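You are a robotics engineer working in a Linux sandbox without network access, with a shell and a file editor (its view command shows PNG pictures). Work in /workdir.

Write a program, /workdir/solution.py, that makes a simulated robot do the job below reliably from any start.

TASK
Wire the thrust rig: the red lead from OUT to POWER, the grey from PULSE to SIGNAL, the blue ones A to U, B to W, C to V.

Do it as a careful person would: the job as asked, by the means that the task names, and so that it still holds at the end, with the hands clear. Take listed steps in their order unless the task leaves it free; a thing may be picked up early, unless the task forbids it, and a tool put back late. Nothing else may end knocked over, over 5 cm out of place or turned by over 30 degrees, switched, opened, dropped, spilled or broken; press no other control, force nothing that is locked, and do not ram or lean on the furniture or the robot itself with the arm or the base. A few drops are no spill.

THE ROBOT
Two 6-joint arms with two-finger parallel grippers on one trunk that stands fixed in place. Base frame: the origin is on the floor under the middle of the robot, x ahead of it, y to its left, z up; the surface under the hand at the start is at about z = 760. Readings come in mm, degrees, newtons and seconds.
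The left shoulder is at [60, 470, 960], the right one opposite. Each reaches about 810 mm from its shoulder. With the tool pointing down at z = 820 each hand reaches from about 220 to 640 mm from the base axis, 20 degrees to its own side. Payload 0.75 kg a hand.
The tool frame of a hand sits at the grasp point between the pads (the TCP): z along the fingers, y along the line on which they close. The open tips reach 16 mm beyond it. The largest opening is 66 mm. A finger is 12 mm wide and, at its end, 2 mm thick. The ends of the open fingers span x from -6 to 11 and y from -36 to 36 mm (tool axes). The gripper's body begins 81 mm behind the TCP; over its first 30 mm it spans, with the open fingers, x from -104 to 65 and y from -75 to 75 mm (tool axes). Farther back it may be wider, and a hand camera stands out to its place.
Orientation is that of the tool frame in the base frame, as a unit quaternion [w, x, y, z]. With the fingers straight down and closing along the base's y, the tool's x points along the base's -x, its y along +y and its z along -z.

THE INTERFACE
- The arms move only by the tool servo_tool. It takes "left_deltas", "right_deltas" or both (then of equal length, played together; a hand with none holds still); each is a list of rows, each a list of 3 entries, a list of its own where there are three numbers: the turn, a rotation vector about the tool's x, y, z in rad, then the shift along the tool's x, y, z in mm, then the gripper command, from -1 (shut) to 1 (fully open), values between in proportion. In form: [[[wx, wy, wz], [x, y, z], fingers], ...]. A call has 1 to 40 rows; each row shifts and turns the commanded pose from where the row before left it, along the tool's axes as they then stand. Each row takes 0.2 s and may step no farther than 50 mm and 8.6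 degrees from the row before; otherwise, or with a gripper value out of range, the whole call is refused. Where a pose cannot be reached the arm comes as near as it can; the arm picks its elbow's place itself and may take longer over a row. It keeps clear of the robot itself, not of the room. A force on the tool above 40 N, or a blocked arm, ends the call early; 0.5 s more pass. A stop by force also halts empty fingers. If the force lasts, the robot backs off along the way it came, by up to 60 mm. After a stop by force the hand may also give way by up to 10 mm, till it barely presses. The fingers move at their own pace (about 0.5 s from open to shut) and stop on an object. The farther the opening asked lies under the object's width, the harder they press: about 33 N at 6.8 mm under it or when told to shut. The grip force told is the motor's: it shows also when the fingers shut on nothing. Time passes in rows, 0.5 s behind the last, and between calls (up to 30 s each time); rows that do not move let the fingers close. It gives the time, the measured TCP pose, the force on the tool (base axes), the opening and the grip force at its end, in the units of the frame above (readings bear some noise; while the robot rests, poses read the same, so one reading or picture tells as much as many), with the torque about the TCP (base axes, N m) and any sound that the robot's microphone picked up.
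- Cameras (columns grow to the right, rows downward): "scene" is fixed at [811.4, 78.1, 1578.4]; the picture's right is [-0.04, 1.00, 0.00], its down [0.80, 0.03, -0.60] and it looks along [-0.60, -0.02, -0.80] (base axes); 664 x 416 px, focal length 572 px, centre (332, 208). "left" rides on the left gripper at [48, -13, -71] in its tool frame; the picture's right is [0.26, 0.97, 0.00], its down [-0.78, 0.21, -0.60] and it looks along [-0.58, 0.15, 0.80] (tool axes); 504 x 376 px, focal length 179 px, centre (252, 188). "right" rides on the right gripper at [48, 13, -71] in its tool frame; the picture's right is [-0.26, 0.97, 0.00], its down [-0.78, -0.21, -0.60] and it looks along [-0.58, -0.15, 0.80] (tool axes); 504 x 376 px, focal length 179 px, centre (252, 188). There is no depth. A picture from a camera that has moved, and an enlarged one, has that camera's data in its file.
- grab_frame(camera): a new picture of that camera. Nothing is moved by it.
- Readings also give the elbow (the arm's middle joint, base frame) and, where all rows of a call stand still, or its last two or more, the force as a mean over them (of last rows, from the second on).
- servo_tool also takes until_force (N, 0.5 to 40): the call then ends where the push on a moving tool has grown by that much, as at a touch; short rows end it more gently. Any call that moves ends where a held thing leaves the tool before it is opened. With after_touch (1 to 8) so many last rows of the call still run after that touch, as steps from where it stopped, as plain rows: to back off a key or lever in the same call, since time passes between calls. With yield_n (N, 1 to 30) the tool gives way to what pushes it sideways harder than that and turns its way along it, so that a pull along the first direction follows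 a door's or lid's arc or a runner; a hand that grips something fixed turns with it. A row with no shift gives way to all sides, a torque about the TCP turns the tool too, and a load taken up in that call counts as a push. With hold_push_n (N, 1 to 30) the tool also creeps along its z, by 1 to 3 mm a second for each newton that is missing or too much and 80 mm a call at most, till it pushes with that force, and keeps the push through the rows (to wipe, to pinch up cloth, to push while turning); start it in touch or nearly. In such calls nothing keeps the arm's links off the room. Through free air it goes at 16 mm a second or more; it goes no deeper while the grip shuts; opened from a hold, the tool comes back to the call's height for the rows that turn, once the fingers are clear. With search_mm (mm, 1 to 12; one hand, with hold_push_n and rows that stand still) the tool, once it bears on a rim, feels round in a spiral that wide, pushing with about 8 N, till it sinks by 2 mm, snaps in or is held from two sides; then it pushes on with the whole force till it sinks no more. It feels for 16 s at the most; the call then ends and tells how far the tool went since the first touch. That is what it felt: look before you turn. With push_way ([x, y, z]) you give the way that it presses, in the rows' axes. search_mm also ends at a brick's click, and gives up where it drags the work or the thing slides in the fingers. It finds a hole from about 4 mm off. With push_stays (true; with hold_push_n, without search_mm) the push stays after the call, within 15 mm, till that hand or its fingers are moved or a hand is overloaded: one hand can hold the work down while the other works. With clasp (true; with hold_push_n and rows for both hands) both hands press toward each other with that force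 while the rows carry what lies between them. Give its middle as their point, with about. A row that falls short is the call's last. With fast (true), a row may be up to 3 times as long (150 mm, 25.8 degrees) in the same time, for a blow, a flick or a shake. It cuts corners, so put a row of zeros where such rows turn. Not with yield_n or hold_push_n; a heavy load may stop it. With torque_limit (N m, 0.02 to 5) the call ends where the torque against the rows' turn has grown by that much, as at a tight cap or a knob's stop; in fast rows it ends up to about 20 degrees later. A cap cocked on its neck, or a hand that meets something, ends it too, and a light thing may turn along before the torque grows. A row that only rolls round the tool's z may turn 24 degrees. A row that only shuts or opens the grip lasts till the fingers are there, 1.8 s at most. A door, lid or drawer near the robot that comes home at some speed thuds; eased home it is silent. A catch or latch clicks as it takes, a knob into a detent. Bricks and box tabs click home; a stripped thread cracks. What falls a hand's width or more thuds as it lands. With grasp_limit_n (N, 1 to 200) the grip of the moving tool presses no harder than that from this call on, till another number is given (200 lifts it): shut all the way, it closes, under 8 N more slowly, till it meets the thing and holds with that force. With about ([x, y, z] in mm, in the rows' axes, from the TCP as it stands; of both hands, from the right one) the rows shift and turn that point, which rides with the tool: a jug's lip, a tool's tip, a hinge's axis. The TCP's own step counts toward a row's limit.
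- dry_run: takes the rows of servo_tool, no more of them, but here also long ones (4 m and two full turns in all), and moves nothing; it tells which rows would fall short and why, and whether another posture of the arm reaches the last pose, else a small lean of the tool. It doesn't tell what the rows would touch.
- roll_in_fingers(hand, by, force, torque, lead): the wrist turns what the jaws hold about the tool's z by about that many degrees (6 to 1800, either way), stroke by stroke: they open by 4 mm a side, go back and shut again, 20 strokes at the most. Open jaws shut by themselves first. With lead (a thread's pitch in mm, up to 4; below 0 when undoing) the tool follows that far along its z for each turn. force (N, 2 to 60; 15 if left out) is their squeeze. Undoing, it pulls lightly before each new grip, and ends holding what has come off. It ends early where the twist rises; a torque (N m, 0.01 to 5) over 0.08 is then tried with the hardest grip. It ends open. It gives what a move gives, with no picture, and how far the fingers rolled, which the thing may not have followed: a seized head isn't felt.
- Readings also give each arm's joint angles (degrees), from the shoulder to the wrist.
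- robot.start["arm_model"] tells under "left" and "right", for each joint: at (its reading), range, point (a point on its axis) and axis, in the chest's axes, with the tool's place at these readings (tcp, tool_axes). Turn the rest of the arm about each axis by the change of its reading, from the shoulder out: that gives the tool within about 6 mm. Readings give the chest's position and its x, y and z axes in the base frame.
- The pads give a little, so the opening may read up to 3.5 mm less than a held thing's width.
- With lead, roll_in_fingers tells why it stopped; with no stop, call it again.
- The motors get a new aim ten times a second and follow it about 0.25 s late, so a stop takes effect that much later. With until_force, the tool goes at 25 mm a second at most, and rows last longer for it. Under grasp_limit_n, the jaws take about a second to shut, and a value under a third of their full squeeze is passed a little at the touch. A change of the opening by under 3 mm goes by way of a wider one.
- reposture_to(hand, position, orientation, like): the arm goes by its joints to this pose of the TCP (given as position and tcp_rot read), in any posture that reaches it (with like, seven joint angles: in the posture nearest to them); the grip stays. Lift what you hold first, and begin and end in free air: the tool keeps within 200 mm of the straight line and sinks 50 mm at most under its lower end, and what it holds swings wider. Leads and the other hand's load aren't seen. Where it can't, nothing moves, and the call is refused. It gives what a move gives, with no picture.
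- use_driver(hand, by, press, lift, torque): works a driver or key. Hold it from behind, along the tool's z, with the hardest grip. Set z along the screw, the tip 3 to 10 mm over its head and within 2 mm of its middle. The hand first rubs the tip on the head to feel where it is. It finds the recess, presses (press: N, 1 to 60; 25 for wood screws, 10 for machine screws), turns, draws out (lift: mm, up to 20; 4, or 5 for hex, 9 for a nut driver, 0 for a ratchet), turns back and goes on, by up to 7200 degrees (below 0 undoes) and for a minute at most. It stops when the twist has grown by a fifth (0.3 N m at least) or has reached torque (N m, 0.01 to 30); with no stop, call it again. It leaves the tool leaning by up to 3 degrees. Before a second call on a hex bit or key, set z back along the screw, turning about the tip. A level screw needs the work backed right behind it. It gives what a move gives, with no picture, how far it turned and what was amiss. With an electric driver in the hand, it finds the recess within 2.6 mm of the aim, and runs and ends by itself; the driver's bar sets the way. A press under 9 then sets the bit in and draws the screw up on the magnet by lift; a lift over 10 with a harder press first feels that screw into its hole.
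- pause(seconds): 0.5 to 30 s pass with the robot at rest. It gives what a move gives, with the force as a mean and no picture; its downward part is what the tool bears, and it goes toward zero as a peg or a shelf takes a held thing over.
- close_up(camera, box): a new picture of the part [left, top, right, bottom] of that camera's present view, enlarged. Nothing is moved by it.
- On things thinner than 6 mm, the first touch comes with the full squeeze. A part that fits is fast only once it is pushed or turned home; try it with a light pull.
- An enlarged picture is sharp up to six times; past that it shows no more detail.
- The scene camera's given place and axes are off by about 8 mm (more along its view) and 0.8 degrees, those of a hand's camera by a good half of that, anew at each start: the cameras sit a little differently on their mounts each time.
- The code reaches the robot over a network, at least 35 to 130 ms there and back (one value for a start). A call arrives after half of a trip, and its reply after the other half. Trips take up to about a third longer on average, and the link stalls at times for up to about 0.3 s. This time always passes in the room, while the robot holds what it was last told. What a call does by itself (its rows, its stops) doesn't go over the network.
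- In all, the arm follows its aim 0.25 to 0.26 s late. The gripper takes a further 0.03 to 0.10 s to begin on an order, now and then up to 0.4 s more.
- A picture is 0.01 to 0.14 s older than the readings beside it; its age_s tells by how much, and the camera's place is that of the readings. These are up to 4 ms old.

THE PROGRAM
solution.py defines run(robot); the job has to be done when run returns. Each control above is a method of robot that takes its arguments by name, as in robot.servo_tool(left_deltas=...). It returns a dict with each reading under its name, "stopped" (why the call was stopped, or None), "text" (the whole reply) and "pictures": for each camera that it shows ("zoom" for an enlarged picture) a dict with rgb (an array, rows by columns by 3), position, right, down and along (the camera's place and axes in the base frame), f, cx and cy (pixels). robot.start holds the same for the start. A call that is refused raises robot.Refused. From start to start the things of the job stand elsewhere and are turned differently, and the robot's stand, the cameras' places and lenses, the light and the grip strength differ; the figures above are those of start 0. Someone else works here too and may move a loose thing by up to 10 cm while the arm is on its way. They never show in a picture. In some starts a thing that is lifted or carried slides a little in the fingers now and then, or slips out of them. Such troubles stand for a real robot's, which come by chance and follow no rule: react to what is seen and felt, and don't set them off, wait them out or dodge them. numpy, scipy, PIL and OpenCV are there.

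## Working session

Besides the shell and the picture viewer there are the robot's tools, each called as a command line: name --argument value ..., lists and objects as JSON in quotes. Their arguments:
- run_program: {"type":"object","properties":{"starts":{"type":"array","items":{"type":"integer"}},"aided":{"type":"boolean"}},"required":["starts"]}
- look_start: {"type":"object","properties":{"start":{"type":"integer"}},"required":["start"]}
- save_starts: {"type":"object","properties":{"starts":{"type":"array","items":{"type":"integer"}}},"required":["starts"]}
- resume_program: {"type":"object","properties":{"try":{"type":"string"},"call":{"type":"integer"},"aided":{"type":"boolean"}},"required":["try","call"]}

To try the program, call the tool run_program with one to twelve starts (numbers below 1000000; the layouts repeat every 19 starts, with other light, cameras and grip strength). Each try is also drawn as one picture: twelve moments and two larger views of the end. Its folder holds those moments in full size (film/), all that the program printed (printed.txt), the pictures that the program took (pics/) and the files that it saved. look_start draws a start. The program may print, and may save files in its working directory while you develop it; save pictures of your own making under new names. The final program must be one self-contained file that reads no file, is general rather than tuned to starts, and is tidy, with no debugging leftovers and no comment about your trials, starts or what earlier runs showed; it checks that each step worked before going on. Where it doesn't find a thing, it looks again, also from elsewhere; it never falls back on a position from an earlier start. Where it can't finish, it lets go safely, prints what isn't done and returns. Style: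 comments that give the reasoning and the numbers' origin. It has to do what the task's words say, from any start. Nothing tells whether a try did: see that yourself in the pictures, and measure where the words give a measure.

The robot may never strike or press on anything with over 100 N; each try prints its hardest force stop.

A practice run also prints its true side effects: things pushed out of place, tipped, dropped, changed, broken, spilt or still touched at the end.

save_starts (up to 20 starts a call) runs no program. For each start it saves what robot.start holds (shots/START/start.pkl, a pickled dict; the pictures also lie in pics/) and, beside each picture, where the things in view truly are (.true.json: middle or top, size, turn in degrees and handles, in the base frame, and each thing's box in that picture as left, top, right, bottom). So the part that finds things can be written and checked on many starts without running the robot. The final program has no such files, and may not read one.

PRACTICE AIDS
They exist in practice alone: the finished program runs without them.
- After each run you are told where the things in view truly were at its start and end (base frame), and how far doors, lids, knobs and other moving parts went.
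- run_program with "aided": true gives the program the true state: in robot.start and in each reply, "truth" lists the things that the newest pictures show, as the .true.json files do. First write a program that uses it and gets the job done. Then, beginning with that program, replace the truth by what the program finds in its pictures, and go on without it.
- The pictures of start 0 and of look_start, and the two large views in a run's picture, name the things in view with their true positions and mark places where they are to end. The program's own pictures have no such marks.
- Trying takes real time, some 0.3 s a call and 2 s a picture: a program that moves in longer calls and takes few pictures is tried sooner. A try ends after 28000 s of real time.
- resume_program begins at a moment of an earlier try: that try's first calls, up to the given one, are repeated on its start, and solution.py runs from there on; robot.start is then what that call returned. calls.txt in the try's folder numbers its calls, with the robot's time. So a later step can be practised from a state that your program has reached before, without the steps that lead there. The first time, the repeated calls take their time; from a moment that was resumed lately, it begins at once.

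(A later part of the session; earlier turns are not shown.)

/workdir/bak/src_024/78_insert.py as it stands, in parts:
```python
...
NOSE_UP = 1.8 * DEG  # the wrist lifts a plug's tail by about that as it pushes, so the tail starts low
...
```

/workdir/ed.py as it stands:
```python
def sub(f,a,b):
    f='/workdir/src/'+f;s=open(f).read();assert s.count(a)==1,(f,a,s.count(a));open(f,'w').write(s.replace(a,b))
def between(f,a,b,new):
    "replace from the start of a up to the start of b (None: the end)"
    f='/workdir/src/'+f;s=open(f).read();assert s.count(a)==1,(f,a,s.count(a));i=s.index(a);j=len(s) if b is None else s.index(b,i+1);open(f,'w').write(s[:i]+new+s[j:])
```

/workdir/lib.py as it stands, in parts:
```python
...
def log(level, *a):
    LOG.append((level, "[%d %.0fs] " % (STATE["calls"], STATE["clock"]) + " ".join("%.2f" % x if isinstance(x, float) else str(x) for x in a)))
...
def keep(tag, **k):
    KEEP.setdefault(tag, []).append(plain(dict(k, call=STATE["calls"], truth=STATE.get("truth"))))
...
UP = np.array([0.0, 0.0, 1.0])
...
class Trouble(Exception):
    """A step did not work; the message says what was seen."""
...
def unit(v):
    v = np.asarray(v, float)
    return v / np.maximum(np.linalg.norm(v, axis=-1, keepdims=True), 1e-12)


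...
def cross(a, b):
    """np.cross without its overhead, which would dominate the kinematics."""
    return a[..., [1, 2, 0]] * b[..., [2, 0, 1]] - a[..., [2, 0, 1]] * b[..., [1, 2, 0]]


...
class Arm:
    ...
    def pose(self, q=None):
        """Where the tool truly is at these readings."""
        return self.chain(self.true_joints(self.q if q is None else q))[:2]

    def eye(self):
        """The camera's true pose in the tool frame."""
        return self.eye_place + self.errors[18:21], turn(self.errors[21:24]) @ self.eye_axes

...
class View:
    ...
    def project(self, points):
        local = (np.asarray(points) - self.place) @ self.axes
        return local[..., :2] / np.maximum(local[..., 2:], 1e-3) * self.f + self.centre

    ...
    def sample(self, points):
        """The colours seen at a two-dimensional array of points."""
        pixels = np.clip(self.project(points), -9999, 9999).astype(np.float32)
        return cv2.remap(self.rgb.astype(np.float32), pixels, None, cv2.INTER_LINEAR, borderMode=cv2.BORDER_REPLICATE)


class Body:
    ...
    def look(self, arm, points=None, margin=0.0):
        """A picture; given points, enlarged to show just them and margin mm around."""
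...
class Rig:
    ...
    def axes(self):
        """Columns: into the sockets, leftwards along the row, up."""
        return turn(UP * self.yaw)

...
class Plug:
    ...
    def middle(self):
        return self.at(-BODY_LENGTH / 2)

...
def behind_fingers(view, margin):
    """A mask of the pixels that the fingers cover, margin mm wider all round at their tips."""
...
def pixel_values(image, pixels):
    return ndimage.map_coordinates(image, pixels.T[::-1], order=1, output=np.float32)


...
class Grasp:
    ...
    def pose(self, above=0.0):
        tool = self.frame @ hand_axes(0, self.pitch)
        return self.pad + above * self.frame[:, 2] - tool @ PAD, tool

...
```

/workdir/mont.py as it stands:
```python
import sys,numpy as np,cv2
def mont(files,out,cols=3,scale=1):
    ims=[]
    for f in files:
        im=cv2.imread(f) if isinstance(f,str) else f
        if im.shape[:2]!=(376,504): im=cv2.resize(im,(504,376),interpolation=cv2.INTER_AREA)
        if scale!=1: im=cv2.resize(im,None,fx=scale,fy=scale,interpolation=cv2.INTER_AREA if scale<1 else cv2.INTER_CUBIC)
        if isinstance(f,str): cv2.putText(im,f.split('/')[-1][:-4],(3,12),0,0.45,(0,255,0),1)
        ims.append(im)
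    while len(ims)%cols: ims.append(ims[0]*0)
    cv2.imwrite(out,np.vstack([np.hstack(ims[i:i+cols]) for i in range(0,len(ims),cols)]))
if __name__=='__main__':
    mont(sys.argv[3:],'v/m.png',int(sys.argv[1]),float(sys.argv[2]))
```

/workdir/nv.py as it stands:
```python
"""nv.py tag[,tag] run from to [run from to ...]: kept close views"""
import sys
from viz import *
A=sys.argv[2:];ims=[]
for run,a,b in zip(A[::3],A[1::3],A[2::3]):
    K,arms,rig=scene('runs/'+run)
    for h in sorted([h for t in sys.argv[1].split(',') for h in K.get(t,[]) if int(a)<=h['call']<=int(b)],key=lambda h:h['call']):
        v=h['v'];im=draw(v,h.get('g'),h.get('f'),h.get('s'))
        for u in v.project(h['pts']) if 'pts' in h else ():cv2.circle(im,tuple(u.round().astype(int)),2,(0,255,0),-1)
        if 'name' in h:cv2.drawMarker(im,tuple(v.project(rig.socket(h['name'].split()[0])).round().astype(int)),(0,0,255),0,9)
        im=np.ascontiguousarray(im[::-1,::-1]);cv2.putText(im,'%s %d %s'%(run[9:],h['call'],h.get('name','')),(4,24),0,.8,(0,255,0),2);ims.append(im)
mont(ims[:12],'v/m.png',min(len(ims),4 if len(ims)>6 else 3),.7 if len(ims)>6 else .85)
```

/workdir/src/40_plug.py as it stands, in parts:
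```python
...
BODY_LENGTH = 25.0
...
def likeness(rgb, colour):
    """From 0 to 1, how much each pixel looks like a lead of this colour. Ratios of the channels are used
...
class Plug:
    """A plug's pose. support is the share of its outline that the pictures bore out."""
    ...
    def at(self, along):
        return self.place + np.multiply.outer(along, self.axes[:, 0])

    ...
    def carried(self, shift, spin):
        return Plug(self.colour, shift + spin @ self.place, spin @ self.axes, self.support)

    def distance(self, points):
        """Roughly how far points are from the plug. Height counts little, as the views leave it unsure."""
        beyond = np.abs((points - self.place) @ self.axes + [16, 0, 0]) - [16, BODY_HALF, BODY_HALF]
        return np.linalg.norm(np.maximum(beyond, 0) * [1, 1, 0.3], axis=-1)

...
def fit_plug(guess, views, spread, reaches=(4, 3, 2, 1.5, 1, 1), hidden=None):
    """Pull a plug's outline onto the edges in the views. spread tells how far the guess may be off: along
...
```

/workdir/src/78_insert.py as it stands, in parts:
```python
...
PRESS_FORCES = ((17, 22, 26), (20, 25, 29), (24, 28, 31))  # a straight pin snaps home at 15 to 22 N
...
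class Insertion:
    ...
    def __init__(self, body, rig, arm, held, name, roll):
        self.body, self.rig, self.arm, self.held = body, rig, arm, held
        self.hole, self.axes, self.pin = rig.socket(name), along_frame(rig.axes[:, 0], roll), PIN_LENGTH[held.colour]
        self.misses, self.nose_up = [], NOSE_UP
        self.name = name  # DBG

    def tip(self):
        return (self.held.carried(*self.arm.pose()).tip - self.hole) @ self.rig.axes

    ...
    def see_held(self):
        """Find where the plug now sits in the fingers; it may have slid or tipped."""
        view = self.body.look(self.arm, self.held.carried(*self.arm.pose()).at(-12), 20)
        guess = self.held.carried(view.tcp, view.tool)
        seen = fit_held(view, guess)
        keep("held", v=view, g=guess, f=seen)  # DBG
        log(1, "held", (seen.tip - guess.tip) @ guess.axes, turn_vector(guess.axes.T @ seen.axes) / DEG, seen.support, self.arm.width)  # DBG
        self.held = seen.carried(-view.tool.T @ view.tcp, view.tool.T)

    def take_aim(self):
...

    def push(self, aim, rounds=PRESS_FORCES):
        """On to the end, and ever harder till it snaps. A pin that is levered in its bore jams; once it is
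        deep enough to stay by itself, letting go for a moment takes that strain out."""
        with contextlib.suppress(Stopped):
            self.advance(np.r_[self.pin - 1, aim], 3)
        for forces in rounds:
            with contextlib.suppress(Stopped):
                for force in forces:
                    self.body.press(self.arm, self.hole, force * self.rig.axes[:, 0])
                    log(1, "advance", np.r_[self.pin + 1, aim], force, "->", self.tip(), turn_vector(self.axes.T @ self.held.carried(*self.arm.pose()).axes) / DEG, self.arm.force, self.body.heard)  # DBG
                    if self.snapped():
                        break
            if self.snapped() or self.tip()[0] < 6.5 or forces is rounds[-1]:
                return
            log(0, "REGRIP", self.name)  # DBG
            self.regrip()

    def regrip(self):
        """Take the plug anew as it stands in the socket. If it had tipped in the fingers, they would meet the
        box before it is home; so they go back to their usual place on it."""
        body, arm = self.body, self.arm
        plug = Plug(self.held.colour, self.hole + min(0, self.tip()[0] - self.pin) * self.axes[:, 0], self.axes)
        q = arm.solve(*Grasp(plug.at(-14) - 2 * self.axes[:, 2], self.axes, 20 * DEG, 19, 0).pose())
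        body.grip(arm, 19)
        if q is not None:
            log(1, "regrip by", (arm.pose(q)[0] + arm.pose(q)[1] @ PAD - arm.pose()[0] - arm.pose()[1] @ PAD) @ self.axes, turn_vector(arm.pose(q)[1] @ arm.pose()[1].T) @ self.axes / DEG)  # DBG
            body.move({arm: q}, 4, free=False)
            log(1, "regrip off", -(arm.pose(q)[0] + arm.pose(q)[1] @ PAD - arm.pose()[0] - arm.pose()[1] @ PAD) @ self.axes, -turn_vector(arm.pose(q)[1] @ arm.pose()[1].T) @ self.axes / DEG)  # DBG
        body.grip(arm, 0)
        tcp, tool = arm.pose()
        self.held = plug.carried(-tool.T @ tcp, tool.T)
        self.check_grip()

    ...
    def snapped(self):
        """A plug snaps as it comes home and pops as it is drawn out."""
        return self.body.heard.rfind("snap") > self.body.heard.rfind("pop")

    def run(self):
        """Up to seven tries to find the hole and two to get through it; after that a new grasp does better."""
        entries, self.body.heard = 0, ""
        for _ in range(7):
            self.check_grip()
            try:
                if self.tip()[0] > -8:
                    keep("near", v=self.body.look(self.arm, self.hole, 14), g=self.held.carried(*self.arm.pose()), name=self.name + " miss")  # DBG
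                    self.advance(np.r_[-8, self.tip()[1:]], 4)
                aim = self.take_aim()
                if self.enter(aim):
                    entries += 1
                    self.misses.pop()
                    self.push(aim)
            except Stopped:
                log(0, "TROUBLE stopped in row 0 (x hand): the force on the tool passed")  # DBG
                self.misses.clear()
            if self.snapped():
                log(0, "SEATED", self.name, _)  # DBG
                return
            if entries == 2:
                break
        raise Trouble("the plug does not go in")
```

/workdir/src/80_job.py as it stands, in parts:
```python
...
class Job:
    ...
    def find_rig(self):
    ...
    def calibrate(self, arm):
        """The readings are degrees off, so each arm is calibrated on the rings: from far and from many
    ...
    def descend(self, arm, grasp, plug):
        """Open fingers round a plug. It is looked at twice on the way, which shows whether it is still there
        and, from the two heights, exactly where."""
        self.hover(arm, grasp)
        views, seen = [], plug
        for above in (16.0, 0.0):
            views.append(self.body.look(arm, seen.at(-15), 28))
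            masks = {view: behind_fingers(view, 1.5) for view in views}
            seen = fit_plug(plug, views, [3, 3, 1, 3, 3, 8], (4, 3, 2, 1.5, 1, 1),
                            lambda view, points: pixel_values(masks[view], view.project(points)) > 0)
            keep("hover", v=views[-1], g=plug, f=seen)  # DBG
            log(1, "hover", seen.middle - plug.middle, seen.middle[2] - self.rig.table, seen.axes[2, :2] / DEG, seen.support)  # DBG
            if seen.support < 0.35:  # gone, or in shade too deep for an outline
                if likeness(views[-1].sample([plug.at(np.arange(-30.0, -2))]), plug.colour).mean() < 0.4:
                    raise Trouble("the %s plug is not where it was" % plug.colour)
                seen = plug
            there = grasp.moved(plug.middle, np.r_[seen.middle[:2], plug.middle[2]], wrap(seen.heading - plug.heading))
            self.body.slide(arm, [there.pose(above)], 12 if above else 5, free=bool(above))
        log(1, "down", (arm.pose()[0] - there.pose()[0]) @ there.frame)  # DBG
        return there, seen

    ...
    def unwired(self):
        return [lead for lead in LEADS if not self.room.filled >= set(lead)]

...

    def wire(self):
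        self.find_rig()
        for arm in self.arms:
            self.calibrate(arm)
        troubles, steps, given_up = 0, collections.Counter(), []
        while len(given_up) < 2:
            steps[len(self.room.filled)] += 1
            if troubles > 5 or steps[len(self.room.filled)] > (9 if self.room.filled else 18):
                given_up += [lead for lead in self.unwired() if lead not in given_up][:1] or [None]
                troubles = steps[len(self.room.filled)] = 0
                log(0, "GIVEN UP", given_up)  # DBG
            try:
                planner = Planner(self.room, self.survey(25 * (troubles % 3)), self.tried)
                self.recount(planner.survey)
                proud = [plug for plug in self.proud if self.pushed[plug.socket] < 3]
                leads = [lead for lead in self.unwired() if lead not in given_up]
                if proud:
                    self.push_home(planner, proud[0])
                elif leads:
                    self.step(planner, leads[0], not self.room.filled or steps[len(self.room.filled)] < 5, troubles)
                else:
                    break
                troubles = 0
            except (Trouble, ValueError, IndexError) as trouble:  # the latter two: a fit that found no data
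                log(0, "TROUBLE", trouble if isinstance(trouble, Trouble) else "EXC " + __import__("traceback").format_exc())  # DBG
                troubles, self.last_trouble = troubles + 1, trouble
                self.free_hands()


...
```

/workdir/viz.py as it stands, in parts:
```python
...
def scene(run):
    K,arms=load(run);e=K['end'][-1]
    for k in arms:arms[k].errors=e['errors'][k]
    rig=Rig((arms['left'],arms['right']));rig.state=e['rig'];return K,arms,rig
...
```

View /workdir/v/m.png

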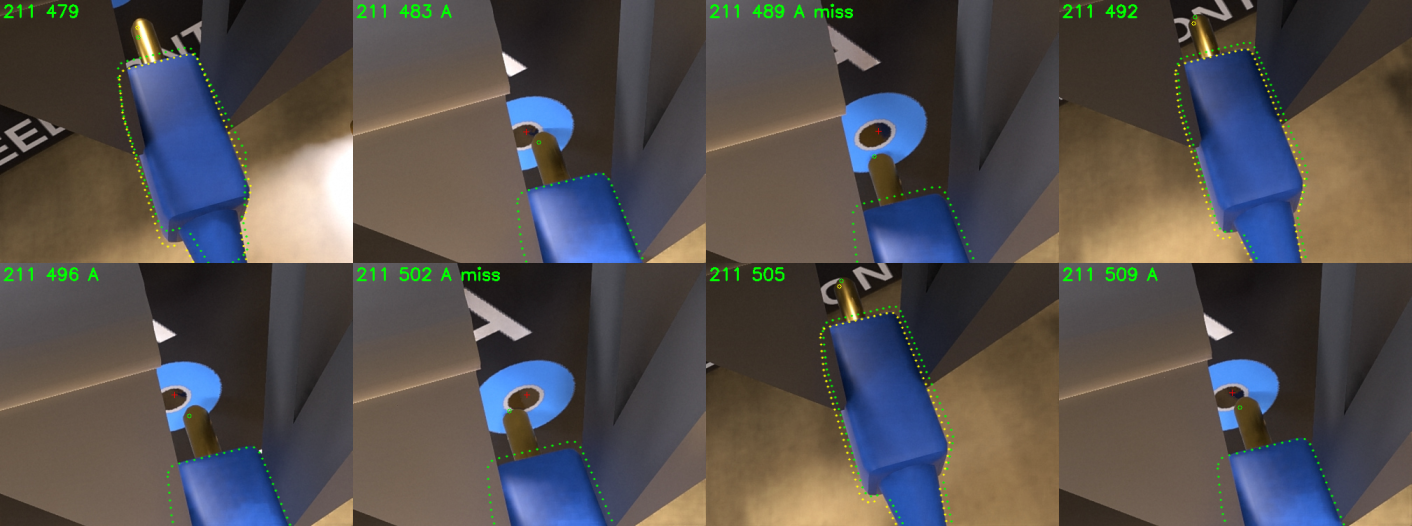

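```bash
cd /workdir && cat > ms.py <<'E'
import glob,re
import numpy as np
V=lambda s:np.array(s.strip('[]').split(),float)
tot=0;W=[]
for f in sorted(glob.glob('runs/02[3-9]*/log.txt')+glob.glob('runs/03*/log.txt')):
    cur=None
    for l in open(f):
        if ' PLUG ' in l:cur=[f[5:-8],l.split()[1][1:],l.split()[4]];att=[];held=None
        if cur is None:continue
        if '] held ' in l:
            m=re.findall(r'\[[^\]]*\]',l);att.append(dict(h=V(m[1]),t=V(m[2])[1]))
        elif '] pin ' in l and att:att[-1]['pin']=None if 'pin None' in l else V(re.findall(r'\[[^\]]*\]',l)[1])
        elif '] advance ' in l and att:
            m=re.findall(r'\[[^\]]*\]',l);a,b=V(m[1]),V(m[2])
            if a[0]==4:att[-1]['s']=b;att[-1]['aim']=a[1:]
            if a[0]==-1.2:att[-1]['b']=b
            if 'wiggle' in l:att[-1]['w']=b
            if a[0]==8:att[-1]['in']=b
        elif l.startswith('0') and ('SEATED' in l or 'SURVEY' in l):
            tot+=1
            if len(att)>1:
                print(*cur,'tip%.0f'%att[0]['t'],'OK' if 'SEATED' in l else 'FAIL',' | '.join('p%s b%.1f,%.1f x%.1f%s%s'%('-' if a.get('pin') is None else '%.1f,%.1f'%tuple(a['pin'][1:]),*a['b'][1:],a['s'][0],' w%.1f'%a['w'][0] if 'w' in a else '',' in%.1f,%.1f,%.1f'%tuple(a['in']) if 'in' in a else '') for a in att[:4] if 's' in a))
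            elif att and 'w' in att[0] and 'in' in att[0]:W.append([att[0]['s'][0],*(att[0]['in'][1:]-att[0]['b'][1:]),*att[0]['in'][1:]])
            cur=None
print(tot);W=np.array(W);print(len(W),W.mean(0).round(2),W.std(0).round(2));print(np.corrcoef(W.T)[0].round(2))
E
python3 ms.py | cut -c1-220
```

```text
023_start61 622 W tip-3 FAIL p-0.3,-1.0 b-0.3,0.6 x3.1 in5.6,-0.3,-1.5 | p0.3,-1.4 b-0.8,-0.6 x3.5 in5.2,-0.3,-1.7 | p0.4,-1.8 b0.3,-0.0 x2.3 w4.1 in5.5,-0.6,-2.7 | p- b0.7,-0.6 x3.4 in6.5,-1.4,-1.4
023_start61 791 W tip-1 OK p-0.3,-0.2 b-1.2,0.2 x2.4 w3.7 in4.7,-0.1,-0.6 | p0.5,0.8 b0.3,0.4 x3.1 in5.5,-0.1,-0.1
023_start62 263 OUT tip-1 OK p-0.1,0.2 b-1.2,-0.1 x0.9 w1.9 in2.2,-0.6,-0.9 | p-0.3,0.2 b-0.2,0.2 x1.9 w4.1 in4.4,-0.0,0.3
023_start63 378 PULSE tip-7 FAIL p0.2,-0.8 b0.0,0.2 x3.9 in5.9,0.1,-0.2 | p-0.4,-1.6 b0.1,0.4 x3.0 in5.2,0.4,-0.5 | p- b0.2,0.2 x3.8 in6.2,0.9,0.1 | p-0.3,-1.4 b0.7,-0.2 x2.5 w5.0 in5.2,-1.0,-0.2
023_start63 551 A tip-1 FAIL p1.1,-0.7 b-0.8,0.8 x2.9 in5.4,1.0,-0.9 | p0.9,-0.8 b0.4,0.6 x3.8 in5.2,0.9,-0.6 | p- b0.3,0.5 x3.1 in6.5,0.5,-0.6
023_start66 363 SIGNAL tip-15 FAIL p0.5,0.9 b-0.5,-1.2 x-0.0 w-0.3 | p0.8,1.3 b0.4,0.4 x-0.1 w-0.4 | p0.9,1.4 b0.0,-0.5 x-0.5 w3.7 in5.5,-1.2,0.1 | p- b-0.3,-0.1 x0.8 w5.1 in5.5,-1.7,1.2
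023_start68 448 PULSE tip-9 FAIL p0.1,-1.4 b1.8,-1.3 x4.2 in6.8,0.2,-0.2 | p- b1.4,-0.6 x3.1 in3.4,0.2,-0.1 | p-0.1,-2.2 b-0.7,0.2 x3.0 in6.2,0.3,-0.8 | p0.2,-2.6 b-0.3,-0.5 x2.3 w4.5 in4.9,0.2,-0.1
023_start71 549 SIGNAL tip-1 FAIL p- b0.6,-0.3 x-1.4 w-1.3 | p- b-0.2,-0.1 x-1.3 w-1.4 | p- b0.3,-0.5 x-1.0 w-1.1 | p- b-0.1,-0.3 x-0.8 w-1.0
023_start71 765 PULSE tip-11 OK p- b-0.0,0.8 x-1.3 w-1.9 | p- b-0.2,0.9 x-0.7 w6.0 in6.2,-0.8,2.4
024_start73 385 PULSE tip-12 OK p0.3,-0.2 b0.2,1.3 x3.5 in4.8,-0.4,1.5 | p0.5,-0.2 b0.8,0.2 x0.1 w2.8 in6.0,-0.8,0.5
024_start76 362 SIGNAL tip0 OK p-0.1,-0.4 b-1.0,0.1 x1.2 w1.6 | p0.5,-1.0 b0.9,0.3 x1.1 w4.8 in5.3,-0.6,1.1
024_start80 363 SIGNAL tip-12 OK p- b0.9,-1.0 x2.4 w1.0 | p- b0.1,-0.0 x3.2 in5.5,-0.5,1.1
030_start120 377 PULSE tip-6 OK p0.3,-0.2 b0.0,-0.1 x-0.2 w-0.5 | p0.5,-0.8 b-0.2,1.0 x3.1 in5.8,0.1,1.3
030_start154 330 SIGNAL tip-1 OK p-0.7,0.4 b0.1,-1.2 x-0.4 w-0.8 | p-0.4,0.1 b0.0,0.3 x0.8 w5.2 in5.3,-1.0,0.9
031_start192 413 PULSE tip2 FAIL p- b1.8,0.1 x4.9 in7.7,1.4,-0.3 | p- b1.1,-0.2 x4.8 in8.0,-0.2,0.4
031_start194 403 SIGNAL tip-1 OK p-0.4,-0.5 b-0.3,1.0 x2.4 w-0.1 | p-0.3,-0.5 b0.4,-0.4 x1.5 w6.0 in6.1,-1.1,0.1
031_start211 468 A tip-12 FAIL p-0.9,1.6 b-0.8,-0.6 x-1.0 w-1.6 | p-1.0,1.4 b0.1,0.1 x-2.0 w-1.7 | p-1.0,1.5 b0.6,-1.2 x-2.1 w-2.3 | p-1.2,1.5 b0.4,0.6 x-2.6 w-2.9
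631
311 [2.12 0.01 0.16 0.04 0.06] [0.59 0.91 0.87 0.55 0.5 ]
[ 1.    0.11 -0.23  0.12 -0.21]
```

```bash
cd /workdir && python3 - <<'E'
from ed import *
sub('78_insert.py','''        self.misses, self.nose_up = [], NOSE_UP
''','''        self.misses, self.nose_up = [], NOSE_UP
        self.seen, self.felt = held, np.zeros(3)  # its pose by its outline, and what touching the box has added
''')
sub('78_insert.py','''        guess = self.held.carried(view.tcp, view.tool)
        seen = fit_held''','''        guess = self.seen.carried(view.tcp, view.tool)
        seen = fit_held''')
sub('78_insert.py','''        self.held = seen.carried(-view.tool.T @ view.tcp, view.tool.T)
''','''        self.seen = seen.carried(-view.tool.T @ view.tcp, view.tool.T)
        self.held = self.seen.carried(self.felt, np.eye(3))
''')
sub('78_insert.py','''    def push(self, aim, rounds=PRESS_FORCES):''','''    def learn_depth(self):
        """One camera tells the plug's distance poorly. A pin that meets the box early is that much farther along
        the line of sight, and so also lower than it was thought to be."""
        ray = unit(self.held.tip - self.arm.eye()[0])
        shift = ray * np.clip(-self.tip()[0], 0, 2) / max(0.5, ray @ self.held.axes[:, 0])
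        if np.linalg.norm(self.felt + shift) < 6:  # more than that is something else in the way
            self.felt = self.felt + shift
            self.misses = [miss + (self.arm.pose()[1] @ shift @ self.rig.axes)[1:] for miss in self.misses]

    def push(self, aim, rounds=PRESS_FORCES):''')
sub('78_insert.py','''        deep enough to stay by itself, letting go for a moment takes that strain out."""''','''        deep enough to stay by itself, letting go for a moment takes that strain out. One that reads deeper
        than it is long is not in the hole at all."""''')
sub('78_insert.py','if self.snapped() or self.tip()[0] < 6.5 or forces is rounds[-1]:','if self.snapped() or not 6.5 < self.tip()[0] < self.pin + 3.5 or forces is rounds[-1]:')
sub('78_insert.py','''        self.held = plug.carried(-tool.T @ tcp, tool.T)
''','''        self.held = self.seen = plug.carried(-tool.T @ tcp, tool.T)
        self.felt = np.zeros(3)
''')
sub('78_insert.py','''                    self.push(aim)
''','''                    self.push(aim)
                else:
                    self.learn_depth()
''')
sub('40_plug.py','''    def distance(self, points):''','''    def end_for_end(self):
        return Plug(self.colour, self.at(-BODY_LENGTH), self.axes * [-1, -1, 1])

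    def distance(self, points):''')
between('80_job.py','''        views, seen = [], plug
        for above in (16.0, 0.0):''','''            keep("hover", v=views[-1], g=plug, f=seen)''','''        masks, seen = {}, plug

        def fit(guess):
            return fit_plug(guess, list(masks), [3, 3, 1, 3, 3, 8], (4, 3, 2, 1.5, 1, 1),
                            lambda view, points: pixel_values(masks[view], view.project(points)) > 0)

        for above in (16.0, 0.0):
            view = self.body.look(arm, seen.at(-15), 28)
            masks[view] = behind_fingers(view, 1.5)
            seen = fit(plug)
''')
sub('80_job.py','keep("hover", v=views[-1], g=plug, f=seen)','keep("hover", v=view, g=plug, f=seen)')
sub('80_job.py','''            if seen.support < 0.35:  # gone, or in shade too deep for an outline
                if likeness(views[-1].sample''','''            # The boot is about a sixth of the outline, so the wrong way round is borne out that much less.
            if not plug.socket and fit(seen.end_for_end()).support > max(0.45, seen.support + 0.07):
                raise Trouble("the %s plug lies the other way round" % plug.colour)
            if seen.support < 0.35:  # gone, or in shade too deep for an outline
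                if likeness(view.sample''')
between('80_job.py','    def wire(self):','''            try:
                planner = Planner''','''    def wire(self):
        self.find_rig()
        for arm in self.arms:
            self.calibrate(arm)
        self.go_through_leads()
        if len(self.unwired()) == 1:  # it may be easier now that the others are out of the way
            self.tried.clear()
            self.go_through_leads()

    def go_through_leads(self):
        """A lead is given up after six troubles in a row, or after many more steps than a plug ever needs."""
        troubles, steps, given_up = 0, collections.Counter(), []
        while len(given_up) < 2:
            steps[len(self.room.filled)] += 1
            if troubles > 5 or steps[len(self.room.filled)] > (13 if self.room.filled else 20):
                given_up += [lead for lead in self.unwired() if lead not in given_up][:1] or [None]
                troubles = steps[len(self.room.filled)] = 0
                log(0, "GIVEN UP", given_up)  # DBG
''')
E
python3 build.py dbg; python3 chk.py; cat > fl.py <<'E'
"""fl.py glob: close-up supports, as found and end for end (both looks)"""
import sys
from viz import *
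for run in sorted(sum([glob.glob('runs/'+g) for g in sys.argv[1:]],[])):
    try: K,arms,rig=scene(run)
    except Exception as e: continue
    H=[h for h in K.get('hover',[]) if 'g' in h]
    out=[]
    for k,h in enumerate(H):
        vs=[H[k-1]['v'],h['v']] if k and H[k-1]['call']==h['call']-2 else [h['v']]
        if h['f'].support>0.85:continue
        m={v:behind_fingers(v,1.5) for v in vs};hid=lambda view,p:pixel_values(m[view],view.project(p))>0
        a=fit_plug(h['g'],vs,[3,3,1,3,3,8],hidden=hid)
        b=fit_plug(a.end_for_end(),vs,[3,3,1,3,3,8],hidden=hid)
        if b.support>a.support-0.02: out.append('%s%d %.2f/%.2f%s'%(a.colour[0],h['call'],a.support,b.support,'!'*(b.support>max(.45,a.support+.07))))
    if out:print(run[5:],' '.join(out),flush=True)
    del K
E
python3 fl.py '031*' '030*'; python3 fl.py '023*' '024*'; python3 fl.py '025*' '021*'
```

```text
unused ['__getattr__', 'os']
lines 2371 longest 320
030_start126 b821 0.75/0.73
031_start192 g415 0.50/0.61! g417 0.67/0.77! g503 0.39/0.38 g505 0.40/0.41 g691 0.51/0.52 g693 0.50/0.66! g749 0.33/0.32
023_start67 g366 0.77/0.79
023_start68 b946 0.66/0.65
023_start69 b884 0.72/0.71 b886 0.39/0.67! b920 0.05/0.05
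023_start72 g367 0.65/0.78! g369 0.72/0.71
021_start53 g543 0.74/0.75 g545 0.73/0.74
021_start56 g891 0.32/0.44 g968 0.25/0.38 g995 0.37/0.42 g997 0.34/0.39
```

```bash
cd /workdir && cat src/20_arm.py | sed -n 130,325p
```

```text
        out = place - 200 * axes[:, 2] - self.points[1]
        bearing = np.arctan2(out[1], out[0])
        yaw = np.arctan2(-axes[0, 1], axes[1, 1])
        seed = np.array([-self.sign * bearing, 0.3, 1.7, 0.0, 1.1, self.sign * wrap(yaw - bearing)])
        true, miss = self.unbent(place, axes, seed)
        true[5] = wrap(true[5])
        q = 2 * true - self.true_joints(true)
        q += true - self.true_joints(q)
        inside = np.all(q > self.limits[:, 0] + 4 * DEG) and np.all(q < self.limits[:, 1] - 4 * DEG)
        return q if miss < 0.05 and inside and q[2] > 32 * DEG and q[4] > 14 * DEG and abs(q[3]) < 110 * DEG else None

    def reach(self, place, axes):
        q = self.solve(place, axes)
        if q is None:
            raise Trouble("the %s arm does not reach %s" % (self.side, np.round(place)))
        return q

    def read(self, reply):
        """Take a reply's readings. Angles come rounded to 0.1 degrees, which is 1 mm at the hand, so they
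        are refined with the TCP's place, which comes to 0.1 mm."""
        q = np.radians(reply[self.side + "_joint angles"])[JOINTS]
        jac = self.jacobian(q)[:3]
        miss = np.array(reply[self.side + "_position"]) - self.chain(q)[0]
        self.q = q + jac.T @ np.linalg.solve(jac @ jac.T + 100.0 ** 2 * np.eye(3), miss)
        self.width = reply[self.side + "_width"]
        self.force = np.array(reply.get(self.side + "_mean force", reply[self.side + "_force"]), float)

    def steps(self, q_from, q_to, step):
        """Aims from one to the other, at most step mm and 7 degrees apart."""
        change = q_to - q_from
        speeds = np.array([self.jacobian(q_from + part * change) @ change for part in (0, 0.5, 1)])
        rows = max(np.linalg.norm(speeds[:, :3], axis=1).max() / step,
                   np.linalg.norm(speeds[:, 3:], axis=1).max() / (7 * DEG))
        return list(np.linspace(q_from, q_to, int(rows) + 2)[1:])

    def row(self, q_from, q_to):
        place, axes = self.chain(q_from)[:2]
        next_place, next_axes = self.chain(q_to)[:2]
        return [turn_vector(axes.T @ next_axes).tolist(), (axes.T @ (next_place - place)).tolist(),
                float(np.clip(self.opening / 33.0 - 1, -1, 1))]


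def picture_pose(picture):
    axes = np.column_stack([picture["right"], picture["down"], picture["along"]])
    return np.array(picture["position"], float), Rotation.from_matrix(axes).as_matrix()


class View:
    """A hand camera's picture with the camera's calibrated pose."""

    def __init__(self, arm, picture):
        self.arm = arm
        self.rgb = np.ascontiguousarray(picture["rgb"], np.uint8)
        self.nominal_f = picture["f"]
        self.centre = np.array([picture["cx"], picture["cy"]]) - 0.5  # pixel centres at whole numbers
        self.width = arm.width
        place, axes = picture_pose(picture)
        tool = axes @ arm.eye_axes.T
        self.q = arm.unbent(place - tool @ arm.eye_place, tool, arm.q)[0]
        self.locate()

    def locate(self):
        self.tcp, self.tool = self.arm.pose(self.q)
        place, axes = self.arm.eye()
        self.place, self.axes = self.tcp + self.tool @ place, self.tool @ axes
        self.f = self.nominal_f * (1 + self.arm.errors[24])

    def fingertip(self, side):
        return self.tcp + self.tool @ (FINGER_CORNER + [0, side * self.width / 2, 0])

    def project(self, points):
        local = (np.asarray(points) - self.place) @ self.axes
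        return local[..., :2] / np.maximum(local[..., 2:], 1e-3) * self.f + self.centre

    def rays(self, pixels):
        flat = (np.asarray(pixels, float) - self.centre) / self.f
        return unit(np.concatenate([flat, np.ones_like(flat[..., :1])], -1) @ self.axes.T)

    def inside(self, pixels, margin=0):
        return np.all((pixels >= margin) & (pixels <= np.array(self.rgb.shape[1::-1]) - 1 - margin), -1)

    def sample(self, points):
        """The colours seen at a two-dimensional array of points."""
        pixels = np.clip(self.project(points), -9999, 9999).astype(np.float32)
        return cv2.remap(self.rgb.astype(np.float32), pixels, None, cv2.INTER_LINEAR, borderMode=cv2.BORDER_REPLICATE)


class Body:
    """Both arms: moves given as joint angles, and pictures."""

    def __init__(self, robot):
        self.robot = robot
        self.left, self.right = self.arms = Arm(robot.start, "left"), Arm(robot.start, "right")
        self.lens = {arm: robot.start["pictures"][arm.side] for arm in self.arms}
        self.heard = ""

    def other(self, arm):
        return self.right if arm is self.left else self.left

    def play(self, paths):
        """Run equally long lists of joint aims, a row each. Raises Stopped if a call ends early."""
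        length = len(next(iter(paths.values())))
        for first in range(0, length, 40):
            rows = {}
            for arm, path in paths.items():
                aims = [arm.aim] + list(path[first:first + 40])
                rows[arm.side + "_deltas"] = [arm.row(a, b) for a, b in zip(aims, aims[1:])]
                arm.aim = np.array(aims[-1])
            short = self.servo(rows)
            if short:
                # The aim is now unknown, but an arm that has come to rest is within its friction of it.
                self.servo({arm.side + "_deltas": [arm.row(arm.q, arm.q)] * 2 for arm in paths})
                for arm in paths:
                    arm.aim = arm.q.copy()
                    arm.friction.lose_aim()
                raise Stopped("a move ended early: " + short)

    def servo(self, rows):
        """One call; returns why it fell short, if it did."""
        try:
            reply = self.robot.servo_tool(**rows)
        except self.robot.Refused as refusal:
            return "refused, %s" % refusal
        for arm in self.arms:
            arm.read(reply)
        self.heard += str(reply.get("heard", ""))
        short = reply["stopped"] or next((key for key in reply if "out of reach" in key), None)
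        log_reply(reply, short)  # DBG
        keep("raw", **{a.side: np.r_[a.aim, a.q, a.force, reply[a.side + "_ft_torque"], a.friction.lead(a.q, np.zeros(6))] for a in self.arms}, heard=reply.get("heard"), short=short)  # DBG
        return short

    def move(self, goals, step=35.0, rest=1, free=True):
        """Go straight in joint space through each arm's list of goals, at most step mm a row. Each joint is
        aimed past its goal so that friction leaves it on it. free: the hand touches nothing at the end."""
        paths, ways, starts = {}, {}, {arm: arm.q.copy() for arm in goals}
        for arm, stations in goals.items():
            path, last = [arm.aim], arm.q
            for goal in np.atleast_2d(stations):
                ways[arm] = np.sign(goal - last) * (np.abs(goal - last) * LEVER > 0.15)
                if len(path) == 1:  # take up the slack first, so that all joints set off together
                    path += arm.steps(arm.aim, last + arm.friction.lead(last, ways[arm]), 35.0)
                path += arm.steps(path[-1], goal + arm.friction.lead(goal, ways[arm]), step)
                last = goal
            paths[arm] = path[1:]
        length = max(map(len, paths.values())) + rest
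        self.play({arm: path + path[-1:] * (length - len(path)) for arm, path in paths.items()})
        for arm in goals if free else ():
            distance = np.abs((arm.q - starts[arm]) * LEVER).max()
            arm.friction.learn(ways[arm], distance, (0.04 + 0.003 * min(step, distance)) * DEG)
            log(2, "moved", round(distance), (arm.jacobian(arm.q) @ (arm.q - np.atleast_2d(goals[arm])[-1]))[:3], (arm.q - np.atleast_2d(goals[arm])[-1]) / DEG, ways[arm].astype(int))  # DBG

    def slide(self, arm, poses, step, free=True):
        """Through poses that lie close together, so that the wrist has no call to turn over."""
        path = [arm.reach(*pose) for pose in poses]
        if np.abs(np.diff([arm.q] + path, axis=0)).max() > 220 * DEG:
            raise Trouble("the %s wrist is at its limit" % arm.side)
        self.move({arm: path}, step, free=free)

    def press(self, arm, point, force):
        """Push at a point with a force. The robot stops at a reading of 40 N, and half of that would be the
        friction of shoulder and elbow if they moved. So they only hold, and the wrist does the pushing."""
        torques = arm.jacobian(arm.true_joints(arm.q), point)[:3].T @ force
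        slack = arm.friction.lead(arm.q, np.sign(torques) * [1, 0, -0.3, 1, 1, 1])
        eased, loaded = (arm.q + slack + part * torques / STIFFNESS for part in (0.4, 1))
        self.play({arm: arm.steps(arm.aim, eased, 12.0) + arm.steps(eased, loaded, 7.0) + [loaded]})

    def grip(self, arm, opening):
        """Work the fingers with the joints eased off, so that the hand neither creeps nor springs."""
        eased = arm.q + arm.friction.lead(arm.q, np.zeros(6))
        self.play({arm: arm.steps(arm.aim, eased, 35.0)})
        arm.opening = opening
        self.play({arm: [eased] * 3})

    def look(self, arm, points=None, margin=0.0):
        """A picture; given points, enlarged to show just them and margin mm around."""
        if points is None:
            return View(arm, self.robot.grab_frame(camera=arm.side)["pictures"][arm.side])
        lens = self.lens[arm]
        size = np.array(lens["rgb"].shape[1::-1], float)
        (tcp, tool), (place, axes) = arm.pose(), arm.eye()
        local = (np.atleast_2d(points) - tcp - tool @ place) @ tool @ axes
        depth = np.maximum(local[:, 2:], 10.0)
        pixels = local[:, :2] / depth * lens["f"] + [lens["cx"], lens["cy"]]
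        pad = margin * lens["f"] * np.linalg.norm(local, axis=1, keepdims=True) / depth ** 2
        low, high = np.clip((pixels - pad).min(0), 0, size), np.clip((pixels + pad).max(0), 0, size)
        half = size / 2 * np.clip(((high - low) / size).max(), 1 / 6, 1)  # sharp up to six times
        middle = np.clip((low + high) / 2, half, size - half)
        box = np.round(np.r_[middle - half, middle + half]).astype(int).tolist()
        return View(arm, self.robot.close_up(camera=arm.side, box=box)["pictures"]["zoom"])

    def look_ahead(self, arm):
        """The upper half of the view, which the fingers leave free, enlarged twice in two pictures."""
        height, width = (side // 2 for side in self.lens[arm]["rgb"].shape[:2])
        parts = [self.robot.close_up(camera=arm.side, box=[left, 0, left + width, height])["pictures"]["zoom"]
                 for left in (0, width)]
        return View(arm, dict(parts[0], rgb=np.hstack([part["rgb"] for part in parts])))
```

```bash
cd /workdir && sed -i "s|if b.support>a.support-0.02: out.append('%s%d %.2f/%.2f%s'%(a.colour\[0\],h\['call'\],a.support,b.support,|if b.support>a.support-0.02: out.append('%s%d %.2f/%.2f/%.2f%s'%(a.colour[0],h['call'],a.support,b.support,fit_plug(b.end_for_end(),vs,[3,3,1,3,3,8],hidden=hid).support,|" fl.py && python3 fl.py 031_start192 023_start69 023_start72 023_start67 021_start53; python3 nv.py hover 023_start69 884 886 023_start72 367 369 023_start67 366 368
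```

```text
021_start53 g543 0.74/0.75/0.87 g545 0.73/0.74/0.82
023_start67 g366 0.77/0.79/0.85
023_start69 b884 0.72/0.71/0.90 b886 0.39/0.67/0.81! b920 0.05/0.05/0.05
023_start72 g367 0.65/0.78/0.63! g369 0.72/0.71/0.81
031_start192 g415 0.50/0.61/0.77! g417 0.67/0.77/0.71! g503 0.39/0.38/0.41 g505 0.40/0.41/0.42 g691 0.51/0.52/0.48 g693 0.50/0.66/0.44! g749 0.33/0.32/0.34
```

View /workdir/v/m.png

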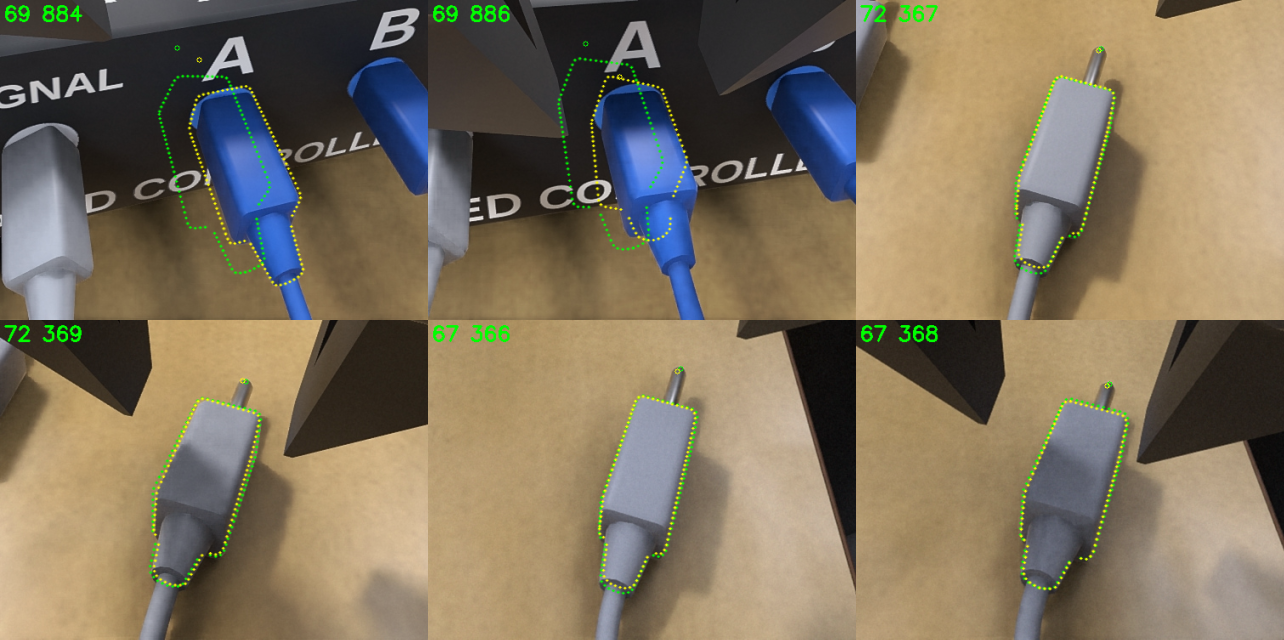

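```bash
cd /workdir && cat > fl.py <<'E'
import sys
from viz import *
def widths(view,plug):
    across=np.arange(-5,5.1,0.25)[:,None]*unit(cross(plug.axes[:,0],plug.middle-view.place))
    return [10*likeness(view.sample(plug.at(a)[:,None]+across),plug.colour).mean() for a in (np.arange(5.,8),-BODY_LENGTH-np.arange(5.,8))]
A=[]
for run in sorted(sum([glob.glob('runs/'+g) for g in sys.argv[1:]],[])):
    try: K,arms,rig=scene(run)
    except Exception as e: continue
    out=[]
    for h in [h for h in K.get('hover',[]) if 'g' in h]:
        if h['f'].middle[2]-rig.table>28:continue
        a,b=widths(h['v'],h['f'])
        if h['f'].colour=='grey':A.append((a,b))
        if a>b-1: out.append('%s%d s%.2f %.1f/%.1f'%(h['f'].colour[0],h['call'],h['f'].support,a,b))
    if out:print(run[5:],' '.join(out),flush=True)
    del K
print(len(A),np.percentile(A,[5,50,95],axis=0).round(1).T)
E
python3 fl.py '031*' '030*'; python3 fl.py '023*' '024*'; python3 fl.py '025*' '021*'
```

```text
030_start116 r231 s0.95 8.4/6.9 r282 s0.95 8.6/6.9 g372 s0.93 8.9/6.8 b579 s0.94 7.1/6.8 b631 s0.90 8.5/6.7 b680 s0.95 8.4/6.7 b731 s0.95 6.2/6.7 b907 s0.93 7.1/6.7
030_start119 g368 s0.94 8.7/7.1 g418 s0.87 8.7/7.5 b582 s0.95 7.6/6.7
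030_start120 r282 s0.96 6.4/7.0 g332 s0.95 6.7/7.0 g381 s0.94 8.8/7.4 b479 s0.92 7.4/6.5 b581 s0.95 7.8/6.6 b632 s0.96 5.7/6.6 b719 s0.90 8.6/6.5 b779 s0.96 8.0/6.5
030_start122 g346 s0.88 8.0/7.1
030_start123 g368 s0.89 7.6/7.1
030_start125 g417 s0.90 10.0/7.9 b796 s0.94 7.4/6.7
030_start126 r231 s0.95 6.0/6.9 r281 s0.94 6.9/6.9 g331 s0.90 6.9/6.8 g381 s0.86 10.0/7.8 b624 s0.82 8.0/6.7 b626 s0.81 9.1/6.6 b712 s0.94 10.0/6.5
030_start127 g457 s0.93 8.8/7.2
030_start128 g519 s0.92 6.2/7.0
030_start135 g334 s0.85 8.6/6.6 g384 s0.75 4.8/4.3
030_start154 r231 s0.94 6.2/7.1 r283 s0.93 7.6/7.0 g334 s0.90 8.5/6.5 g397 s0.86 4.7/5.7 b608 s0.82 7.0/6.4 b661 s0.79 8.4/6.3 b710 s0.92 5.9/6.5 b836 s0.87 6.0/6.4 b886 s0.94 6.6/6.3
030_start173 g331 s0.88 6.1/6.4 g381 s0.88 6.2/7.0 b576 s0.92 7.7/6.5 b675 s0.87 6.0/6.7 b902 s0.95 5.5/6.4
031_start192 g367 s0.94 8.3/7.2 g415 s0.51 8.5/3.0 g417 s0.67 10.0/3.6 g539 s0.72 3.1/3.8 g541 s0.60 2.7/2.1
031_start194 g407 s0.89 10.0/7.1 g471 s0.91 10.0/7.6
031_start196 r315 s0.97 6.9/6.9 g366 s0.84 7.4/7.1 g499 s0.76 6.4/7.2 g501 s0.82 8.5/8.0
031_start197 g421 s0.90 9.9/7.3
031_start198 g333 s0.92 6.6/7.0 g382 s0.89 6.5/6.3 b534 s0.93 6.9/6.5 b722 s0.96 6.4/6.5
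031_start200 r304 s0.89 7.9/7.0 r355 s0.89 7.0/6.9 g405 s0.87 8.2/7.1 g456 s0.91 10.0/7.6 b506 s0.87 6.1/6.5 b558 s0.94 8.3/6.5 b848 s0.92 6.6/6.5
031_start201 g369 s0.92 6.1/6.9
031_start202 g368 s0.89 6.8/7.0 g419 s0.92 8.0/7.4 b707 s0.91 5.6/6.5
031_start203 g557 s0.89 7.2/7.5 g609 s0.91 7.7/7.1
031_start208 r267 s0.94 6.5/6.9 g369 s0.88 6.9/6.7 g420 s0.86 10.0/7.6 b471 s0.91 5.5/6.4 b530 s0.87 6.7/6.5 b582 s0.94 6.0/6.5 b767 s0.96 5.6/6.4
031_start211 r268 s0.95 7.5/6.9 r320 s0.95 7.1/6.9 g370 s0.84 8.7/6.7 g419 s0.83 6.4/7.1 g421 s0.79 10.0/4.6 b651 s0.91 6.5/6.5 b841 s0.87 6.6/6.5
031_start221 g369 s0.87 6.2/6.8 g419 s0.93 7.7/7.4 b576 s0.95 5.8/6.6 b764 s0.96 5.8/6.5
110 [[ 1.9  3.9 10. ]
 [ 4.6  7.1  7.9]]
023_start61 r267 s0.93 7.9/6.9 r317 s0.93 7.3/7.0 g365 s0.88 6.8/7.4 g367 s0.86 10.0/7.6 g417 s0.91 10.0/7.4
023_start62 g424 s0.90 8.6/7.3 g475 s0.88 10.0/8.1 b527 s0.95 10.0/6.8 b677 s0.95 5.9/6.8
023_start63 r231 s0.94 6.3/6.9 r282 s0.91 6.8/6.8 g332 s0.91 8.6/7.0 g382 s0.90 7.2/7.3 g504 s0.90 9.0/6.1 b922 s0.95 6.1/6.4
023_start64 r267 s0.86 7.6/6.8 r317 s0.96 5.9/6.9 g369 s0.89 6.7/7.0 g420 s0.95 8.8/7.1
023_start65 g296 s0.94 6.1/6.9 g349 s0.93 7.8/7.2
023_start66 g367 s0.93 6.1/6.7 g533 s0.92 8.6/8.1 g535 s0.85 9.7/8.4 g586 s0.90 9.2/7.5 b637 s0.75 6.2/6.6 b690 s0.95 6.5/6.7 b878 s0.89 5.7/6.5
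023_start67 g368 s0.83 8.5/7.1 g419 s0.90 10.0/7.5
023_start68 r301 s0.95 5.9/6.9 g403 s0.91 7.9/6.9 g452 s0.94 7.4/7.3 g574 s0.86 7.1/6.1 b702 s0.92 7.0/6.6 b860 s0.93 5.7/6.5 b1118 s0.91 7.6/6.3
023_start69 r268 s0.95 6.2/6.9 r318 s0.95 7.9/7.0 g370 s0.93 8.7/7.1
023_start70 r355 s0.95 6.3/6.8 g406 s0.90 9.1/7.0 g457 s0.90 6.5/7.2 b702 s0.94 5.5/6.5
023_start71 r429 s0.96 7.1/6.8 g479 s0.91 8.0/6.6 g679 s0.92 8.6/7.2 g681 s0.90 9.7/7.8 g769 s0.89 8.1/7.0
023_start72 g369 s0.80 6.1/6.5 g455 s0.88 10.0/7.5 b504 s0.95 6.5/6.5 b555 s0.96 6.0/6.7 b656 s0.95 6.3/6.4 b796 s0.95 5.6/6.5
024_start73 r282 s0.95 6.4/6.7 g339 s0.90 8.4/6.7 g389 s0.91 7.3/7.3
024_start74 r231 s0.92 5.7/6.7 g330 s0.92 6.1/6.7 g455 s0.80 9.0/6.9
024_start75 g418 s0.84 8.3/7.5 b572 s0.94 5.7/6.5
024_start76 r267 s0.96 7.1/6.9 r317 s0.91 7.2/7.0 g366 s0.95 5.9/6.9 g429 s0.92 10.0/7.9 b479 s0.92 5.8/6.5
024_start77 g370 s0.92 6.2/7.0
024_start78 r281 s0.95 8.0/6.8 g331 s0.90 8.8/7.0 g382 s0.84 7.5/7.5 b576 s0.93 5.8/6.6
024_start79 b569 s0.93 6.8/6.5 b619 s0.94 5.7/6.5
024_start80 g367 s0.93 10.0/7.6 g437 s0.96 6.3/7.2
024_start81 r317 s0.96 7.0/6.9 g366 s0.92 6.6/7.0 g417 s0.92 8.9/7.3 b474 s0.96 9.8/6.5 b509 s0.95 9.7/6.5 b765 s0.95 10.0/6.5
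024_start82 r282 s0.96 8.1/6.9 g333 s0.83 9.3/6.7 g384 s0.93 8.2/7.2 b434 s0.92 5.9/6.5 b535 s0.80 7.3/6.5
024_start83 g420 s0.90 10.0/7.8
024_start84 g368 s0.90 6.5/7.1
106 [[ 2.1  5.  10. ]
 [ 6.6  7.2  7.8]]
021_start49 g405 s0.95 6.2/6.9 g456 s0.86 9.8/7.8
021_start50 r231 s0.95 7.3/6.8 r280 s0.92 7.6/6.9 g384 s0.91 8.5/7.0 g449 s0.87 10.0/8.1
021_start51 g477 s0.91 8.7/6.7 g530 s0.93 7.2/7.0 b826 s0.89 6.5/6.6
021_start52 g551 s0.95 8.3/7.3 g602 s0.92 7.7/7.0
021_start53 g597 s0.90 7.3/7.1 b748 s0.92 5.9/6.5 r1052 s0.89 6.1/6.8
021_start55 g332 s0.91 6.2/6.8 g384 s0.91 10.0/7.6 b436 s0.61 8.1/6.6 b487 s0.89 7.8/6.6 b539 s0.91 8.5/6.5 b591 s0.94 6.6/6.5 b677 s0.90 6.5/6.5 b728 s0.95 5.6/6.4 b841 s0.95 6.7/6.5
021_start56 r318 s0.94 6.0/6.9 g369 s0.90 5.9/6.5 g421 s0.84 9.6/7.4 b627 s0.90 5.7/6.3 b780 s0.88 5.5/6.2
021_start57 g431 s0.91 9.7/7.8
021_start58 g368 s0.88 8.7/7.1 g431 s0.92 8.8/7.5
021_start59 r282 s0.96 6.9/6.9 g344 s0.93 6.7/6.9 g441 s0.94 10.0/7.0 b687 s0.96 5.8/6.5
021_start60 g432 s0.94 7.7/6.9 g495 s0.88 9.8/7.9 b598 s0.91 5.8/6.6
025_start85 g419 s0.93 6.9/7.5 b469 s0.92 7.0/6.8 b520 s0.89 7.4/6.7 b570 s0.92 7.2/6.7 b619 s0.89 7.6/6.6 b705 s0.90 6.5/6.7 b756 s0.92 7.1/6.6
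025_start86 g369 s0.83 6.3/7.3 g419 s0.86 8.9/6.7
025_start87 r267 s0.89 7.6/6.9 r317 s0.94 7.5/7.0 g367 s0.91 7.2/7.0 g425 s0.86 10.0/7.9 b586 s0.83 9.2/6.5
025_start88 g331 s0.83 9.5/5.8 g383 s0.84 10.0/7.0 b714 s0.94 6.5/6.5 b764 s0.96 6.1/6.5
025_start89 g441 s0.83 9.4/5.5 g491 s0.86 10.0/6.3
025_start90 r428 s0.95 8.1/6.8 g503 s0.94 8.7/6.8 g592 s0.95 9.7/7.0 b695 s0.93 6.0/6.7 b745 s0.88 7.9/6.6 b794 s0.93 5.7/6.4
025_start91 g452 s0.89 7.4/7.6
025_start92 r282 s0.95 9.2/6.7 g334 s0.93 10.0/7.0 g384 s0.91 9.7/7.4 b433 s0.93 7.8/6.7 b535 s0.81 9.4/6.5 b682 s0.92 8.0/6.5 b772 s0.94 6.6/6.5
025_start93 r231 s0.95 7.5/6.9 r281 s0.95 7.7/6.9 g332 s0.94 8.4/6.8 g420 s0.89 10.0/8.0
025_start94 g367 s0.92 6.2/7.1 b711 s0.82 5.8/6.4
025_start95 g418 s0.94 7.6/7.5 b571 s0.95 7.0/6.7
104 [[ 0.9  3.8 10. ]
 [ 6.7  7.2  7.9]]
```

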